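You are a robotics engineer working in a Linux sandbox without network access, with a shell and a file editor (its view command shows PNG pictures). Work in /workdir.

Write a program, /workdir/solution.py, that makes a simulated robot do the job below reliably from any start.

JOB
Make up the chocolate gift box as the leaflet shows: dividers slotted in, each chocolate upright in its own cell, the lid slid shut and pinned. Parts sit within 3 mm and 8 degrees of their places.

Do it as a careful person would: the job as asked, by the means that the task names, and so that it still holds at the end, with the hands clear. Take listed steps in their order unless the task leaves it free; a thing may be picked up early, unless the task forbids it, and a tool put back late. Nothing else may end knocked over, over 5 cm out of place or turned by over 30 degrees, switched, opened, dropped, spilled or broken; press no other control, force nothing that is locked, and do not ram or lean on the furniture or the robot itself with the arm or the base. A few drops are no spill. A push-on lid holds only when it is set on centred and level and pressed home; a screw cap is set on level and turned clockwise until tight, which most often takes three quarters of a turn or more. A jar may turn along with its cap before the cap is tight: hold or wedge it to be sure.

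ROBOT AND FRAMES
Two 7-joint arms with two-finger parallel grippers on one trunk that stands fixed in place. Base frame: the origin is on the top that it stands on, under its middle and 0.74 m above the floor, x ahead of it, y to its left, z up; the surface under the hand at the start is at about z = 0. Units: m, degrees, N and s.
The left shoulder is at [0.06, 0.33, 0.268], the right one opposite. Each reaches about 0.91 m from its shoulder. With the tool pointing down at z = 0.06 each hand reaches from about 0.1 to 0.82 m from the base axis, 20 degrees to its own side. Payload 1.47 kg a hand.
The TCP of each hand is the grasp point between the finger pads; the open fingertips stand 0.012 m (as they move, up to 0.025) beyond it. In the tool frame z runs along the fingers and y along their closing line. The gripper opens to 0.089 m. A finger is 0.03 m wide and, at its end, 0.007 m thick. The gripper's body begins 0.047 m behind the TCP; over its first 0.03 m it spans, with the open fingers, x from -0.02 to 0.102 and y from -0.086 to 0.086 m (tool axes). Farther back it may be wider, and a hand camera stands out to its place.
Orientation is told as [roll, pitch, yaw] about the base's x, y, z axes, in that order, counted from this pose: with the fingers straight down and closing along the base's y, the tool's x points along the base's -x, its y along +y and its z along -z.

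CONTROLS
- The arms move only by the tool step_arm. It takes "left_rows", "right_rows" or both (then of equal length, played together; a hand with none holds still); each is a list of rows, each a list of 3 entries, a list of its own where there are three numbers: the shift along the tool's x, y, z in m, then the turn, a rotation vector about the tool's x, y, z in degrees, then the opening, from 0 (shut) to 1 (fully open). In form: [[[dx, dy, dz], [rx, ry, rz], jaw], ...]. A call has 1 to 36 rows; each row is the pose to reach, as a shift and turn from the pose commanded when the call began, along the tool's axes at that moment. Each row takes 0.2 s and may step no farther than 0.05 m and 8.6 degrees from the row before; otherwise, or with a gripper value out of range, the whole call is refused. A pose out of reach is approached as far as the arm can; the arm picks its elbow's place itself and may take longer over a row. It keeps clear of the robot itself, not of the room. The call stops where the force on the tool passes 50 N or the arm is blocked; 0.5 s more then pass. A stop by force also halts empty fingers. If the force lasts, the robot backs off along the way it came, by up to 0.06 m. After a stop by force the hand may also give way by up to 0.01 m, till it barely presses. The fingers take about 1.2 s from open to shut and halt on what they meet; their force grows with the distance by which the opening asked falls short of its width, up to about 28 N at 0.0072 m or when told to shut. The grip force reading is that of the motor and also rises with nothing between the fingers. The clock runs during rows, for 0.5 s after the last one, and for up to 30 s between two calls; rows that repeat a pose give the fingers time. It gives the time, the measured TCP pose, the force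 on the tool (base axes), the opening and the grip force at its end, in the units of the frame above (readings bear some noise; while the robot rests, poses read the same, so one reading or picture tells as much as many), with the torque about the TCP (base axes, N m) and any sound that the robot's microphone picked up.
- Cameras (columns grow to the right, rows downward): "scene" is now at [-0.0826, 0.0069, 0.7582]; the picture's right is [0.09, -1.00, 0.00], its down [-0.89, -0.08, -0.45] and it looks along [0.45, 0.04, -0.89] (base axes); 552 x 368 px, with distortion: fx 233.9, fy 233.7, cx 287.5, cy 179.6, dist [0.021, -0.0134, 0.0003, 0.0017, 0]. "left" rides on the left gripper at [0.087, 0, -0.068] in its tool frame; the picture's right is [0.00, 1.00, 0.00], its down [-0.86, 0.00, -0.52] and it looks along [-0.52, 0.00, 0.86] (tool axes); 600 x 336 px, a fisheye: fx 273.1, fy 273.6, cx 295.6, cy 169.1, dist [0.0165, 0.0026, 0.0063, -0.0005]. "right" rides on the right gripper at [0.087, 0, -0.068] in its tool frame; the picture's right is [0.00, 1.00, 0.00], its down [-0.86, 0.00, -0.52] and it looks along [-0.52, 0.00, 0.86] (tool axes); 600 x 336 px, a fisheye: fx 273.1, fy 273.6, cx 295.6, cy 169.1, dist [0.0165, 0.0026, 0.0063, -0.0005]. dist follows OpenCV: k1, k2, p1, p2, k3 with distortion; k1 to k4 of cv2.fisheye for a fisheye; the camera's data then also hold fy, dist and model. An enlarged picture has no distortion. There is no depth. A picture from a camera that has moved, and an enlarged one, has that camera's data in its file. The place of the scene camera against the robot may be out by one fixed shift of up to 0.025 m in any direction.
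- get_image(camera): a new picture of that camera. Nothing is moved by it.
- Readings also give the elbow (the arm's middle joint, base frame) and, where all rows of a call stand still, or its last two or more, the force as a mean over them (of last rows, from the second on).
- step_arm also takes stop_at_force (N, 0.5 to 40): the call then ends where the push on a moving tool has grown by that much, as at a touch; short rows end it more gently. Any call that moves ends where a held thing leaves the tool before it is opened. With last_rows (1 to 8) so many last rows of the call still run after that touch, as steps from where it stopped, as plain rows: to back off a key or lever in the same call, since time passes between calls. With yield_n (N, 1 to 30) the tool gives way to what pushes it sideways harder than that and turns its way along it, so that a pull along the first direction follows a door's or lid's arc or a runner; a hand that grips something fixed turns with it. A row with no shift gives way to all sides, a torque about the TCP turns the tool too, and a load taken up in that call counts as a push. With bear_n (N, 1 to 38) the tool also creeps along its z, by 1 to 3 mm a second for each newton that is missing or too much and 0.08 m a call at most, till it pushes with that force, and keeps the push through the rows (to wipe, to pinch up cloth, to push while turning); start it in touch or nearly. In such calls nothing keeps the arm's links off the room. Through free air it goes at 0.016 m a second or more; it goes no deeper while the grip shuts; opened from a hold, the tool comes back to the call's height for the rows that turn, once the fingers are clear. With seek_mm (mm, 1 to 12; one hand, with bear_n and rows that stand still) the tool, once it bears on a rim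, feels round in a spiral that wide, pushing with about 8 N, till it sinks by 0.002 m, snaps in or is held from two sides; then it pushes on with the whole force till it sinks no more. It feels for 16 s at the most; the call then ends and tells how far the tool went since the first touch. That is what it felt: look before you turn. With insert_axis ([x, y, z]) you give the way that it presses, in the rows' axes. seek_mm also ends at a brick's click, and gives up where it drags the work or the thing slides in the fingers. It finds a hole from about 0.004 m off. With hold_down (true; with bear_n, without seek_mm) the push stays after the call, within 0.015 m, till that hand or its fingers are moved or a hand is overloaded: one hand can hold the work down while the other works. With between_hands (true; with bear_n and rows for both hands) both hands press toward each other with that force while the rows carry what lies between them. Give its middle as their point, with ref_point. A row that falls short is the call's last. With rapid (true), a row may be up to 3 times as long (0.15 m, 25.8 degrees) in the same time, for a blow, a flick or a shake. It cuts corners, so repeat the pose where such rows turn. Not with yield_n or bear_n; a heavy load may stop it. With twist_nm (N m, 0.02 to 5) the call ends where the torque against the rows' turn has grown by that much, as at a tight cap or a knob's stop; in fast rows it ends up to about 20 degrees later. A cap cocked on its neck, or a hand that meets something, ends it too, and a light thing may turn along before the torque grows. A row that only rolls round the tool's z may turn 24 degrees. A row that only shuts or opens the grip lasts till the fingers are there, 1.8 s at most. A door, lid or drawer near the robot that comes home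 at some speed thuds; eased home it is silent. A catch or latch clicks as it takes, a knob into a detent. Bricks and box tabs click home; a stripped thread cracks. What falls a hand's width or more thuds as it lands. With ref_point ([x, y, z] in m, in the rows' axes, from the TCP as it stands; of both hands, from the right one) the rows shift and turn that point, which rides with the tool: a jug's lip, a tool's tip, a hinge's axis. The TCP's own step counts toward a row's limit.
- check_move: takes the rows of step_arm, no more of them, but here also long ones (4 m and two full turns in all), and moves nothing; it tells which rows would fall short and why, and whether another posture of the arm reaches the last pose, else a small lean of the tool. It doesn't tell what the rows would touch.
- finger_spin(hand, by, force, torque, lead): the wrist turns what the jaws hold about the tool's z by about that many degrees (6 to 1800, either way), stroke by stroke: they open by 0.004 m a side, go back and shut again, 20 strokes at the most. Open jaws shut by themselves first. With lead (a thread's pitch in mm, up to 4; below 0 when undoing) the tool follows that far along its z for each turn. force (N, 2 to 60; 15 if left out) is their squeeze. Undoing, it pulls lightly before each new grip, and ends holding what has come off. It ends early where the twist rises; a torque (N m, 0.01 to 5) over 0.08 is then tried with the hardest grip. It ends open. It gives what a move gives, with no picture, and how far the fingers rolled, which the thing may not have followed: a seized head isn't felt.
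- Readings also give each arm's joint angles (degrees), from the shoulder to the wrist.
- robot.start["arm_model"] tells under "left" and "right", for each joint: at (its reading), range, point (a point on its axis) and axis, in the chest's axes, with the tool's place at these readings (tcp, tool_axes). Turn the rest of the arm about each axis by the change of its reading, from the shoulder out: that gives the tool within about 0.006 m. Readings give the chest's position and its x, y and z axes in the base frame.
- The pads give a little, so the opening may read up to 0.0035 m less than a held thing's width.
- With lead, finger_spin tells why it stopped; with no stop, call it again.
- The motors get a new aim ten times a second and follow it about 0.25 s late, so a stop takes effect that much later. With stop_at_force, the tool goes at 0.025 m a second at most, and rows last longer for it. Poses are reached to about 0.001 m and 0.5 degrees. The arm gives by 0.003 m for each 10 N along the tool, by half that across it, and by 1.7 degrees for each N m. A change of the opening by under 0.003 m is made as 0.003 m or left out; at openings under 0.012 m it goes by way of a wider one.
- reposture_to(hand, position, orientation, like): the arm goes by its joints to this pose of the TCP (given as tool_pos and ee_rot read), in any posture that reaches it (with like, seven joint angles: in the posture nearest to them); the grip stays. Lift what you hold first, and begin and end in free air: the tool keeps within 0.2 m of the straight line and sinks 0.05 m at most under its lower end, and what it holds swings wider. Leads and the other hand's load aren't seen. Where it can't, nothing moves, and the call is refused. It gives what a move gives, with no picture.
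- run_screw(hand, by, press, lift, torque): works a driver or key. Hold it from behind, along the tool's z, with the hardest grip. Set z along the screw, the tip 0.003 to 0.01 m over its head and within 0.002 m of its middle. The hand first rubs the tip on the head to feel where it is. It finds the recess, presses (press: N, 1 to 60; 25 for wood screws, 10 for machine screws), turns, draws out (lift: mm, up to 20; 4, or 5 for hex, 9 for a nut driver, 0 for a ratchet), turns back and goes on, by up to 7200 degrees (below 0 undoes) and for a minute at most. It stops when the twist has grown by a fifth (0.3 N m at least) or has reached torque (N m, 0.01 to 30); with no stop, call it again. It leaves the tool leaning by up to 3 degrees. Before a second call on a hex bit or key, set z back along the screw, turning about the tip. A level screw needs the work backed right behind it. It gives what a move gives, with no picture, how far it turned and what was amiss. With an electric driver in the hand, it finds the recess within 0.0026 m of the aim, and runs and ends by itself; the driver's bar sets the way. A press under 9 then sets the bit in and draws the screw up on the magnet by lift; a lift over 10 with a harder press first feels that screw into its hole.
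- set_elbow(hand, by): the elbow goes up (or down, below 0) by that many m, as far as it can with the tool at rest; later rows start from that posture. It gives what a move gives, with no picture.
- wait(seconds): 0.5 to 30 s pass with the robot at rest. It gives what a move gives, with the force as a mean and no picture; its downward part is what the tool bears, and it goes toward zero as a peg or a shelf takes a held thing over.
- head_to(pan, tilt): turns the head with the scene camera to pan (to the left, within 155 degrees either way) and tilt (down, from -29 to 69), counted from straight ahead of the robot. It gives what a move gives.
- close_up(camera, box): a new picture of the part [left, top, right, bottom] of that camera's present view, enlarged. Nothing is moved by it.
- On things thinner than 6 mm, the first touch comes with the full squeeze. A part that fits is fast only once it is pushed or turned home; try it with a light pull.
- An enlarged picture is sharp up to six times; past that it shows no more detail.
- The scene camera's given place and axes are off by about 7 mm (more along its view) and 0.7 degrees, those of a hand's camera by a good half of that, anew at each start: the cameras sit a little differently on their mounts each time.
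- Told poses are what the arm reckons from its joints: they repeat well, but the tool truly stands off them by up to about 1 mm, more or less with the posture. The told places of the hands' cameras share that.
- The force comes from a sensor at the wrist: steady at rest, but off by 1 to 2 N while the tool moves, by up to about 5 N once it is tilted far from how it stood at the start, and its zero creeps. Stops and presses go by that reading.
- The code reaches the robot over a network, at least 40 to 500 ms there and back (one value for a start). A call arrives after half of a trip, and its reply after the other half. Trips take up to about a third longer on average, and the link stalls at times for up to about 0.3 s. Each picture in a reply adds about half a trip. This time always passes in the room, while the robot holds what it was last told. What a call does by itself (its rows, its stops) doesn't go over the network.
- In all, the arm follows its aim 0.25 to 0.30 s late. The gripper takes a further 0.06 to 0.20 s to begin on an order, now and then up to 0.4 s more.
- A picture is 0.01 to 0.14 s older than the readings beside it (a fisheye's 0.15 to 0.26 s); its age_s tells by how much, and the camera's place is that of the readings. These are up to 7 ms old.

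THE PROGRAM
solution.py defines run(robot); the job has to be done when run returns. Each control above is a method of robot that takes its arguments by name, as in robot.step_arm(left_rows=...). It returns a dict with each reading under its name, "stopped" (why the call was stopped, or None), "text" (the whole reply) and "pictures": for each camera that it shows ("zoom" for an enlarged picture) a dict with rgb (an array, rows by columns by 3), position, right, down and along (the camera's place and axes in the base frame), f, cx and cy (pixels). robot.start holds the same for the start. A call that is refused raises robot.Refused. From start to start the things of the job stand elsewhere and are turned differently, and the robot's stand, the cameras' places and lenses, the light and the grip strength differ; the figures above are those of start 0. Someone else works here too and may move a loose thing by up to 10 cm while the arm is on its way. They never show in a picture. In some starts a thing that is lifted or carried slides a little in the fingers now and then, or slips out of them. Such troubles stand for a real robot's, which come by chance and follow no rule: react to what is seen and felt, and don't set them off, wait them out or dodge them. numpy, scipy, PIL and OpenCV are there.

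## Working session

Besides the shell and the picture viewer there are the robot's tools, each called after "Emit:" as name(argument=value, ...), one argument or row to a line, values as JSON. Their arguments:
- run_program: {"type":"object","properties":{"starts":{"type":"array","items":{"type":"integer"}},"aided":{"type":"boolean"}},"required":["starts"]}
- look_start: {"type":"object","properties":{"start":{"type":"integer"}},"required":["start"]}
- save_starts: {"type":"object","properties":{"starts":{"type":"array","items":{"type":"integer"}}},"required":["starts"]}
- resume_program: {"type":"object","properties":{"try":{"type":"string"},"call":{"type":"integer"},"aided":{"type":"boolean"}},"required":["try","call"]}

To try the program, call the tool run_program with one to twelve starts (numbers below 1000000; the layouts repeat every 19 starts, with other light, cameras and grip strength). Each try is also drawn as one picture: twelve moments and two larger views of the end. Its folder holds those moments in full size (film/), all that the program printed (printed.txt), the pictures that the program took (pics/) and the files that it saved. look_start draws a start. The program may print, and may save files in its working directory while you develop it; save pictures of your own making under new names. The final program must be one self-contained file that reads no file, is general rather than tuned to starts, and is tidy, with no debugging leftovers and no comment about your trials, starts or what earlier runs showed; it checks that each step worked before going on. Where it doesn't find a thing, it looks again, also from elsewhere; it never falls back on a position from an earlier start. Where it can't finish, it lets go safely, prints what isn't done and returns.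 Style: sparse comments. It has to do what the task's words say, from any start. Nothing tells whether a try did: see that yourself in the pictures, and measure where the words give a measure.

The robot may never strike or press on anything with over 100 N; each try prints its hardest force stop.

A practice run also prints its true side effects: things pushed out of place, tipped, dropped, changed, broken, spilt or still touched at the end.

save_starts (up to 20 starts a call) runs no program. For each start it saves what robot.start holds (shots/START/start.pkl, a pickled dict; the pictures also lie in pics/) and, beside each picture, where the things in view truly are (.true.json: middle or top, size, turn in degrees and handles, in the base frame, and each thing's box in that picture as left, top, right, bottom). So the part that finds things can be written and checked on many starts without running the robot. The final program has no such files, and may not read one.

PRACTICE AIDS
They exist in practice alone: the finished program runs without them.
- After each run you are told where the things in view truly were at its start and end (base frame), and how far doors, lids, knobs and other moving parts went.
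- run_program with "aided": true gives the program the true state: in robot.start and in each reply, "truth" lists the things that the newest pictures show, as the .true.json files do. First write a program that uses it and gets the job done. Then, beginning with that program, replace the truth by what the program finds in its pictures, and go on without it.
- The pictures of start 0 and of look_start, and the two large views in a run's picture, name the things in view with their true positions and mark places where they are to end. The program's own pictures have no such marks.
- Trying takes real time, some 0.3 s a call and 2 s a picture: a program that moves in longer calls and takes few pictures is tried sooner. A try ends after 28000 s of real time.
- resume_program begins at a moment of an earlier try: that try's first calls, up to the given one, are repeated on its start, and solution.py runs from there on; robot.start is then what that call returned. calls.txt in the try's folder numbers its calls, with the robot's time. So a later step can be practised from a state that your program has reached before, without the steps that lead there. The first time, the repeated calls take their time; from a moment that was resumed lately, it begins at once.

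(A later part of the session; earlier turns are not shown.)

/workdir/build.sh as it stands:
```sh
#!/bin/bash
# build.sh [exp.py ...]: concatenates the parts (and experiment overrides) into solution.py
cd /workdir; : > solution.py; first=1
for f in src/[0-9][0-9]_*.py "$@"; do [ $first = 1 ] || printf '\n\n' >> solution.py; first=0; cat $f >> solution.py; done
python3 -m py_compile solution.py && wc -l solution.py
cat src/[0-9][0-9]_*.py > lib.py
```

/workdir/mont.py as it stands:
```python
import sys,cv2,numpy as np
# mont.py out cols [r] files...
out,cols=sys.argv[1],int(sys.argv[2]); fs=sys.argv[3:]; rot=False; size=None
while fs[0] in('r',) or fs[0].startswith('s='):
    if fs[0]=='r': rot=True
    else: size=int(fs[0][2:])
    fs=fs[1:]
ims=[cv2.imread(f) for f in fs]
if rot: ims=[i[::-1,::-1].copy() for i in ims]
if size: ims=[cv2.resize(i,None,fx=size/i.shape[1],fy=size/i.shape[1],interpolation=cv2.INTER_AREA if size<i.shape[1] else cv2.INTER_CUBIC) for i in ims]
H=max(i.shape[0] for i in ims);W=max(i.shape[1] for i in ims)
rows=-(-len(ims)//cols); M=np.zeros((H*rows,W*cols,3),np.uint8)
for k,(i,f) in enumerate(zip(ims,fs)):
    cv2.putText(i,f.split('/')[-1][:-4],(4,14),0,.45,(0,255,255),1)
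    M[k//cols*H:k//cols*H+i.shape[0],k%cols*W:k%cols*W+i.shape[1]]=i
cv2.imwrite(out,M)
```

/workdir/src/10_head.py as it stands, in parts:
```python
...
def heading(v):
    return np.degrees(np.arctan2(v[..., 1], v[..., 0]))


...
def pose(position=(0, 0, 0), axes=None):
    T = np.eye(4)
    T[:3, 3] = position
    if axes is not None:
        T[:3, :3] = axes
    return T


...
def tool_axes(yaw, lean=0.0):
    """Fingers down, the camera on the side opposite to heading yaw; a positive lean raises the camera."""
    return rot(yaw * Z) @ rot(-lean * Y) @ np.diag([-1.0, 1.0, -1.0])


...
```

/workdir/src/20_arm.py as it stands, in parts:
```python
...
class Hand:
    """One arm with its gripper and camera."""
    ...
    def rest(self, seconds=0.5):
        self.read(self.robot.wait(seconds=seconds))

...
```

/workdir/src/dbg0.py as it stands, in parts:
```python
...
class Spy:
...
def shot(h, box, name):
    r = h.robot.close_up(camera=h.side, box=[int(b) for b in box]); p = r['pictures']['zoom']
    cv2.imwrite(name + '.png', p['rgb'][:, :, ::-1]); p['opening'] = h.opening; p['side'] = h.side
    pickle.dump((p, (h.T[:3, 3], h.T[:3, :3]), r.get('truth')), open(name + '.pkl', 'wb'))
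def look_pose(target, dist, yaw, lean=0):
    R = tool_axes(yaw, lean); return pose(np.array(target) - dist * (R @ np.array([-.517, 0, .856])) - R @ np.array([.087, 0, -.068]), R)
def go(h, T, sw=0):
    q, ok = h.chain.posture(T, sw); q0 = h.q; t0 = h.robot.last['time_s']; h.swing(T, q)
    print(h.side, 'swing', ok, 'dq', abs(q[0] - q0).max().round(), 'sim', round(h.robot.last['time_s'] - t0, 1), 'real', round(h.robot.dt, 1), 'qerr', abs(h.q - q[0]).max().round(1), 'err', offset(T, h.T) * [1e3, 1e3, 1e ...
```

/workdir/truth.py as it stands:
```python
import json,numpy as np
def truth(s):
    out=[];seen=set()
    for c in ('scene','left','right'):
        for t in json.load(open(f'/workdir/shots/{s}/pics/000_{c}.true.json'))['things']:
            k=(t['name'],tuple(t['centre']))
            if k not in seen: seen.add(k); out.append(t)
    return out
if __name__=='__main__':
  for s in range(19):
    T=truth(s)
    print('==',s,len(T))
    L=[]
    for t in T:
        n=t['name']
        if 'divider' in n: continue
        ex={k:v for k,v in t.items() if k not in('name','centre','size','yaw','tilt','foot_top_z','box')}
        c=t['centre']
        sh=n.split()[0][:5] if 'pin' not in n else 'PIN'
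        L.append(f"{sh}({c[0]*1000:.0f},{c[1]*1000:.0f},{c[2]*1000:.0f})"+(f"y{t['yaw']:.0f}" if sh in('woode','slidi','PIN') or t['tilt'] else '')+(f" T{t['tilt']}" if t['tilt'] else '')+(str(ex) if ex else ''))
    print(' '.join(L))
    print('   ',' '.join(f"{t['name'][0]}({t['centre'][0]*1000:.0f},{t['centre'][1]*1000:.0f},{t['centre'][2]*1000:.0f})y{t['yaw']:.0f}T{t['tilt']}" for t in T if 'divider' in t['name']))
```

View /workdir/tmp/a.png

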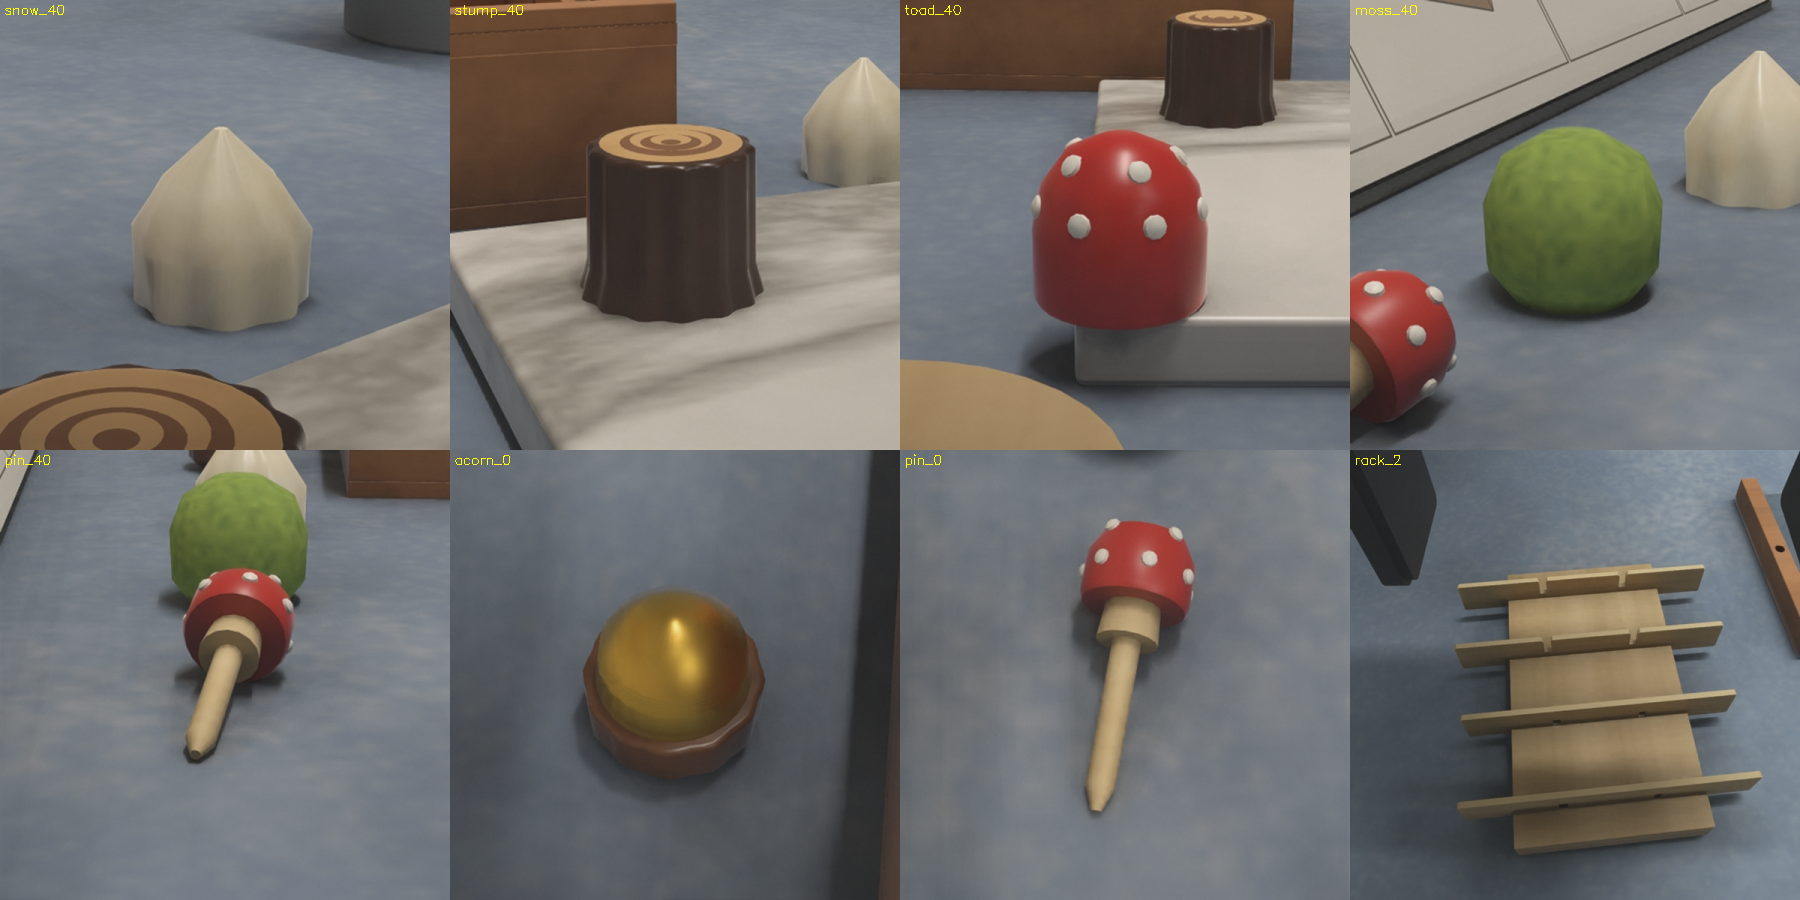

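```bash
cd /workdir
sed -i 's/rot(-lean \* Y)/rot(lean * Y)/' src/10_head.py
python3 - <<'E'
from truth import truth
B={}
for s in range(19):
    t=[t for t in truth(s) if 'box' in t['name']][0]; B[s]=t['centre'][:2]
open('src/e4.py','w').write('''
def run(robot):
    robot = Spy(robot); R = Hand(robot, 'right'); L = Hand(robot, 'left')
    tr = robot.start['truth']; tr = tr['things'] if isinstance(tr, dict) else tr
    c = np.array([t for t in tr if 'box' in t['name']][0]['centre'])
    def sv(y): return look_pose([.28, y, 0], .46, 90, 31)
    W = [120, 128, 471, 138]
    go(R, sv(-.40)); R.rest(); shot(R, W, 'sv0')
    go(L, sv(.15)); L.rest(); shot(L, W, 'sv2')
    go(L, sv(.42)); L.rest(); shot(L, W, 'sv3')
    go(R, sv(-.12)); R.rest(); shot(R, W, 'sv1')
    for h, park in ((R, -.4), (L, .42)):
        az = heading(c - h.chain.shoulder)
        for k, (d, lean) in enumerate(((70, 15), (180, 0), (290, 15))):
            go(h, look_pose(c, .30, az + d, lean)); h.rest(); shot(h, [180, 160, 411, 170], f'box_{h.side}{k}')
        if h is R: go(h, sv(park))
    go(L, pose([c[0], c[1] - .1, .2], tool_axes(0, -15))); shot(L, [130, 160, 460, 170], 'leaf')
''')
E
./build.sh src/dbg0.py src/e4.py
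```

```text
272 solution.py
```

Emit:
run_program(
  starts=[4,9,16],
  aided=true,
)

```text
start 4: the program crashed; ended at 48 s after 32 calls; force stops 0; side effects: none; picture: runs/007_start4/film.png
truly, at the start (base frame, m): wooden chocolate box middle [0.185, -0.104, 0.023], turned -88.0 degrees; long divider middle [0.116, -0.513, 0.019], turned -103.0 degrees; long divider middle [0.157, -0.522, 0.019], turned -103.0 degrees; short divider middle [0.198, -0.532, 0.019], turned -103.0 degrees; short divider middle [0.239, -0.541, 0.019], turned -103.0 degrees; moss chocolate middle [0.257, 0.198, 0.013], turned 136.0 degrees; toadstool chocolate middle [0.06, -0.08, 0.014], turned -132.0 degrees; stump chocolate middle [0.305, -0.023, 0.012], turned -11.0 degrees; snowdrop chocolate middle [0.32, 0.05, 0.011], turned -46.0 degrees; acorn chocolate middle [0.077, 0.046, 0.013], turned -85.0 degrees; moss chocolate middle [0.206, 0.153, 0.025], turned 111.0 degrees; toadstool chocolate middle [0.082, 0.095, 0.013], turned -83.0 degrees; stump chocolate middle [0.116, 0.237, 0.012], turned 151.0 degrees; snowdrop chocolate middle [0.068, -0.204, 0.014], turned 30.0 degrees; sliding lid middle [0.228, -0.306, 0.009], turned -89.0 degrees; toadstool lock pin middle [0.016, 0.189, 0.006], turned -143.0 degrees
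truly, at the end (base frame, m): wooden chocolate box middle [0.185, -0.104, 0.023], turned -88.0 degrees; long divider middle [0.116, -0.513, 0.019], turned -103.0 degrees; long divider middle [0.157, -0.522, 0.019], turned -103.0 degrees; short divider middle [0.198, -0.532, 0.019], turned -103.0 degrees; short divider middle [0.239, -0.541, 0.019], turned -103.0 degrees; moss chocolate middle [0.257, 0.198, 0.013], turned 136.0 degrees; toadstool chocolate middle [0.06, -0.08, 0.014], turned -132.0 degrees; stump chocolate middle [0.305, -0.023, 0.012], turned -11.0 degrees; snowdrop chocolate middle [0.32, 0.05, 0.011], turned -46.0 degrees; acorn chocolate middle [0.077, 0.046, 0.013], turned -85.0 degrees; moss chocolate middle [0.206, 0.153, 0.025], turned 111.0 degrees; toadstool chocolate middle [0.082, 0.095, 0.013], turned -83.0 degrees; stump chocolate middle [0.116, 0.237, 0.012], turned 151.0 degrees; snowdrop chocolate middle [0.068, -0.204, 0.014], turned 30.0 degrees; sliding lid middle [0.228, -0.306, 0.009], turned -89.0 degrees; toadstool lock pin middle [0.016, 0.189, 0.006], turned -143.0 degrees
0.1  -0.13 -0.1  -0.1  -0.17] None
left swing [ True] dq 53.0 sim 2.2 real 0.8 qerr 0.5 err [-0.48  0.4  -0.16 -0.15  0.1  -0.09] None
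left swing [ True] dq 54.0 sim 2.3 real 0.8 qerr 3.9 err [-0.31 -0.3  -0.06 -0.2   0.1   0.  ] None
right swing [ True] dq 40.0 sim 2.8 real 0.9 qerr 0.6 err [ 0.77 -0.7   0.47  0.    0.1  -0.17] None
right swing [ True] dq 48.0 sim 2.9 real 1.0 qerr 1.6 err [-0.34 -0.23  0.21  0.06  0.1   0.15] None
right swing [ True] dq 124.0 sim 3.6 real 1.5 qerr 1.0 err [ 0.52  0.1  -0.3  -0.1  -0.    0.15] None
right swing [ True] dq 123.0 sim 3.6 real 1.3 qerr 0.7 err [-0.02 -0.23 -0.12 -0.07 -0.    0.24] None
right swing [ True] dq 234.0 sim 5.8 real 2.1 qerr 2.6 err [ 0.22  0.1   0.03  0.1  -0.1   0.  ] None
left swing [ True] dq 116.0 sim 3.1 real 1.5 qerr 9.1 err [ 0.72 -0.61 -0.02 -0.09  0.1  -0.03] None
left swing [ True] dq 120.0 sim 3.6 real 1.5 qerr 2.7 err [ 0.39 -0.05 -0.4   0.1   0.1  -0.13] None
left swing [ True] dq 120.0 sim 3.6 real 1.4 qerr 2.2 err [-0.01 -0.14 -0.42 -0.09  0.   -0.03] None
Traceback (most recent call last):
  File "solution.py", line 272, in run
    go(L, pose([c[0], c[1] - .1, .2], tool_axes(0, -15))); shot(L, [130, 160, 460, 170], 'leaf')
    ~~^^^^^^^^^^^^^^^^^^^^^^^^^^^^^^^^^^^^^^^^^^^^^^^^^^^
  File "solution.py", line 252, in go
    q, ok = h.chain.posture(T, sw); q0 = h.q; t0 = h.robot.last['time_s']; h.swing(T, q)
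                                                                           ~~~~~~~^^^^^^
  File "solution.py", line 229, in swing
    self.read(self.robot.reposture_to(hand=self.side, position=goal[:3, 3].tolist(),
              ~~~~~~~~~~~~~~~~~~~~~~~^^^^^^^^^^^^^^^^^^^^^^^^^^^^^^^^^^^^^^^^^^^^^^^
  File "solution.py", line 241, in f
    t = time.time(); r = getattr(s.r, n)(**k); s.dt = time.time() - t
                         ~~~~~~~~~~~~~~~^^^^^
Refused: it found no way there; nothing moved

start 9: the program ran to its end; ended at 53 s after 33 calls; force stops 0; side effects: none; picture: runs/007_start9/film.png
truly, at the start (base frame, m): wooden chocolate box middle [0.348, -0.026, 0.023], turned -90.0 degrees; long divider middle [0.337, -0.401, 0.019], turned -116.0 degrees; long divider middle [0.374, -0.42, 0.019], turned -116.0 degrees; short divider middle [0.412, -0.438, 0.019], turned -116.0 degrees; short divider middle [0.45, -0.456, 0.019], turned -116.0 degrees; moss chocolate middle [0.455, 0.181, 0.015], turned 31.0 degrees; toadstool chocolate middle [0.324, 0.421, 0.014], turned -104.0 degrees; stump chocolate middle [0.237, -0.075, 0.012], turned -138.0 degrees; snowdrop chocolate middle [0.461, -0.064, 0.014], turned 101.0 degrees; acorn chocolate middle [0.214, 0.278, 0.015], turned -27.0 degrees; moss chocolate middle [0.331, 0.094, 0.025], turned 115.0 degrees; toadstool chocolate middle [0.412, 0.344, 0.014], turned -83.0 degrees; stump chocolate middle [0.461, -0.137, 0.012], turned -59.0 degrees; snowdrop chocolate middle [0.204, -0.011, 0.014], turned 75.0 degrees; sliding lid middle [0.298, -0.222, 0.009], turned 24.0 degrees; toadstool lock pin middle [0.163, 0.231, 0.006], turned -173.0 degrees
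truly, at the end (base frame, m): wooden chocolate box middle [0.348, -0.026, 0.023], turned -90.0 degrees; long divider middle [0.337, -0.401, 0.019], turned -116.0 degrees; long divider middle [0.374, -0.42, 0.019], turned -116.0 degrees; short divider middle [0.412, -0.438, 0.019], turned -116.0 degrees; short divider middle [0.45, -0.456, 0.019], turned -116.0 degrees; moss chocolate middle [0.455, 0.181, 0.015], turned 31.0 degrees; toadstool chocolate middle [0.324, 0.421, 0.014], turned -104.0 degrees; stump chocolate middle [0.237, -0.075, 0.012], turned -138.0 degrees; snowdrop chocolate middle [0.461, -0.064, 0.014], turned 101.0 degrees; acorn chocolate middle [0.214, 0.278, 0.015], turned -27.0 degrees; moss chocolate middle [0.331, 0.094, 0.025], turned 115.0 degrees; toadstool chocolate middle [0.412, 0.344, 0.014], turned -83.0 degrees; stump chocolate middle [0.461, -0.137, 0.012], turned -59.0 degrees; snowdrop chocolate middle [0.204, -0.011, 0.014], turned 75.0 degrees; sliding lid middle [0.298, -0.222, 0.009], turned 24.0 degrees; toadstool lock pin middle [0.163, 0.231, 0.006], turned -173.0 degrees
right swing [ True] dq 253.0 sim 5.7 real 2.2 qerr 2.4 err [-0.12  0.4  -0.18  0.1   0.2  -0.  ] None
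left swing [ True] dq 76.0 sim 2.4 real 1.0 qerr 0.6 err [-0.5   0.3   0.06 -0.15 -0.3   0.09] None
left swing [ True] dq 54.0 sim 2.0 real 0.8 qerr 3.8 err [-0.47  0.1  -0.39  0.05 -0.1  -0.09] None
right swing [ True] dq 40.0 sim 2.5 real 1.0 qerr 2.1 err [ 0.89  0.2   0.66  0.2   0.1  -0.  ] None
right swing [ True] dq 41.0 sim 2.5 real 1.0 qerr 1.1 err [-0.33  0.26 -0.72 -0.01 -0.1   0.04] None
right swing [ True] dq 121.0 sim 3.3 real 1.1 qerr 0.3 err [ 0.02  0.06 -0.4   0.2   0.    0.04] None
right swing [ True] dq 121.0 sim 3.3 real 1.1 qerr 1.2 err [-0.15  0.06 -0.26 -0.08  0.1  -0.06] None
right swing [ True] dq 233.0 sim 5.5 real 2.0 qerr 2.5 err [-0.38  0.5  -0.34  0.2   0.   -0.  ] None
left swing [ True] dq 93.0 sim 2.7 real 1.4 qerr 11.6 err [ 0.22  0.51  0.15  0.03 -0.   -0.13] None
left swing [ True] dq 120.0 sim 3.2 real 1.4 qerr 1.2 err [ 0.22  0.6   0.1   0.1   0.1  -0.03] None
left swing [ True] dq 120.0 sim 3.3 real 1.3 qerr 1.4 err [ 0.25  0.27  0.16 -0.14  0.2   0.16] None
left swing [ True] dq 228.0 sim 5.4 real 2.2 qerr 2.4 err [-0.23 -0.2  -0.46 -0.13 -0.2  -0.1 ] None

start 16: the program ran to its end; ended at 58 s after 33 calls; force stops 0; side effects: none; picture: runs/007_start16/film.png
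truly, at the start (base frame, m): wooden chocolate box middle [0.345, -0.033, 0.023], turned -87.0 degrees; long divider middle [0.242, -0.447, 0.019], turned -79.0 degrees; long divider middle [0.283, -0.44, 0.019], turned -79.0 degrees; short divider middle [0.324, -0.432, 0.019], turned -79.0 degrees; short divider middle [0.366, -0.424, 0.019], turned -79.0 degrees; moss chocolate middle [0.463, 0.121, 0.013], turned 37.0 degrees; toadstool chocolate middle [0.172, 0.201, 0.014], turned 157.0 degrees; stump chocolate middle [0.427, 0.316, 0.012], turned -62.0 degrees; snowdrop chocolate middle [0.255, 0.07, 0.011], turned 169.0 degrees; acorn chocolate middle [0.463, -0.11, 0.015], turned -71.0 degrees; moss chocolate middle [0.21, 0.03, 0.013], turned 119.0 degrees; toadstool chocolate middle [0.232, 0.307, 0.013], turned -123.0 degrees; stump chocolate middle [0.5, 0.259, 0.012], turned -68.0 degrees; snowdrop chocolate middle [0.392, 0.213, 0.011], turned 48.0 degrees; sliding lid middle [0.271, -0.234, 0.009], turned -89.0 degrees; toadstool lock pin middle [0.246, 0.347, 0.006], turned 42.0 degrees
truly, at the end (base frame, m): wooden chocolate box middle [0.345, -0.033, 0.023], turned -87.0 degrees; long divider middle [0.242, -0.447, 0.019], turned -79.0 degrees; long divider middle [0.283, -0.44, 0.019], turned -79.0 degrees; short divider middle [0.324, -0.432, 0.019], turned -79.0 degrees; short divider middle [0.366, -0.424, 0.019], turned -79.0 degrees; moss chocolate middle [0.463, 0.121, 0.013], turned 37.0 degrees; toadstool chocolate middle [0.172, 0.201, 0.014], turned 157.0 degrees; stump chocolate middle [0.427, 0.316, 0.012], turned -62.0 degrees; snowdrop chocolate middle [0.255, 0.07, 0.011], turned 169.0 degrees; acorn chocolate middle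 [0.463, -0.11, 0.015], turned -71.0 degrees; moss chocolate middle [0.21, 0.03, 0.013], turned 119.0 degrees; toadstool chocolate middle [0.232, 0.307, 0.013], turned -123.0 degrees; stump chocolate middle [0.5, 0.259, 0.012], turned -68.0 degrees; snowdrop chocolate middle [0.392, 0.213, 0.011], turned 48.0 degrees; sliding lid middle [0.271, -0.234, 0.009], turned -89.0 degrees; toadstool lock pin middle [0.246, 0.347, 0.006], turned 42.0 degrees
right swing [ True] dq 253.0 sim 5.8 real 2.2 qerr 2.4 err [-0.66  0.3  -0.27  0.1  -0.1   0.17] None
left swing [ True] dq 72.0 sim 2.7 real 1.0 qerr 0.6 err [-0.26  0.4   0.44  0.1  -0.2  -0.17] None
left swing [ True] dq 54.0 sim 2.3 real 0.8 qerr 3.4 err [-0.3   0.2  -0.28  0.2  -0.   -0.17] None
right swing [ True] dq 40.0 sim 2.8 real 0.9 qerr 0.9 err [ 0.27  0.    0.52 -0.05  0.1   0.09] None
right swing [ True] dq 41.0 sim 2.9 real 1.0 qerr 1.3 err [-0.04  0.2   0.29 -0.25  0.2   0.18] None
right swing [ True] dq 121.0 sim 3.7 real 1.3 qerr 1.4 err [-0.06 -0.29  0.   -0.2   0.1   0.08] None
right swing [ True] dq 122.0 sim 3.7 real 1.3 qerr 3.9 err [ 0.5   0.48  0.33  0.1   0.2  -0.02] None
right swing [ True] dq 233.0 sim 5.8 real 2.2 qerr 2.5 err [-0.02  0.1  -0.35 -0.2  -0.2  -0.  ] None
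left swing [ True] dq 95.0 sim 2.9 real 1.5 qerr 10.8 err [ 0.54  0.06  0.45  0.05  0.1  -0.17] None
left swing [ True] dq 120.0 sim 3.6 real 1.4 qerr 1.6 err [ 0.31  0.29 -0.3   0.    0.   -0.08] None
left swing [ True] dq 120.0 sim 3.6 real 1.3 qerr 1.6 err [-0.25  0.06  0.34  0.05 -0.1  -0.17] None
left swing [ True] dq 228.0 sim 5.7 real 1.9 qerr 3.7 err [-0.02 -0.3   0.32 -0.23 -0.1  -0.1 ] None
```

```bash
cd /workdir; ls runs; a=$(ls -d runs/*start4 | tail -1); b=$(ls -d runs/*start16 | tail -1); python3 mont.py tmp/a.png 4 s=450 $a/sv?.png $b/sv1.png $b/sv2.png $b/box_left1.png $b/leaf.png
```

```text
002_start1
003_start3
004_start3
006_start3
007_start16
007_start4
007_start9
```

View /workdir/tmp/a.png

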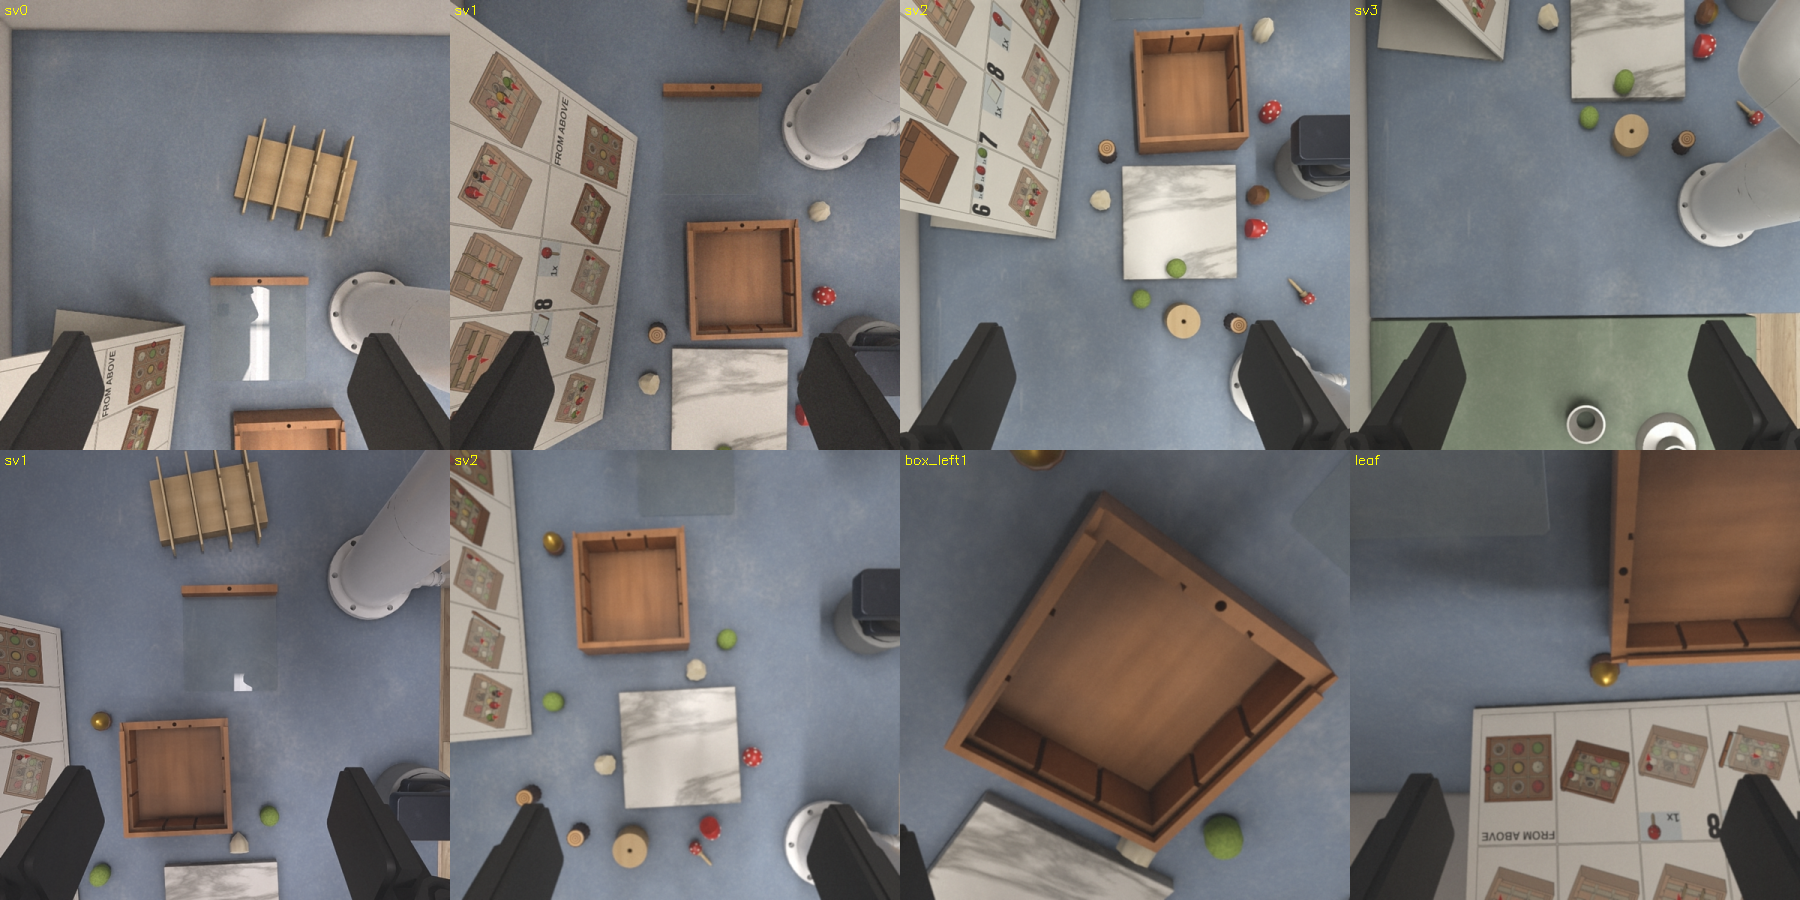

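```bash
cd /workdir
cat >> src/dbg0.py <<'E'
_log = open('log.txt', 'w', buffering=1)
def print(*a): _log.write(' '.join(str(x) for x in a) + '\n')
E
sed -i "s/shot(R, W, 'sv0')/shot(R, W, 'sv0'); shot(R, [30,130,560,140], 'wide')/; s/    go(L, pose(\[c\[0\], c\[1\] - .1, .2\].*/    go(L, pose([c[0]+.03, c[1] - .1, .25], tool_axes(0, -5))); shot(L, [190, 160, 400, 170], 'leaf')/" src/e4.py; ./build.sh src/dbg0.py src/e4.py
```

```text
274 solution.py
```

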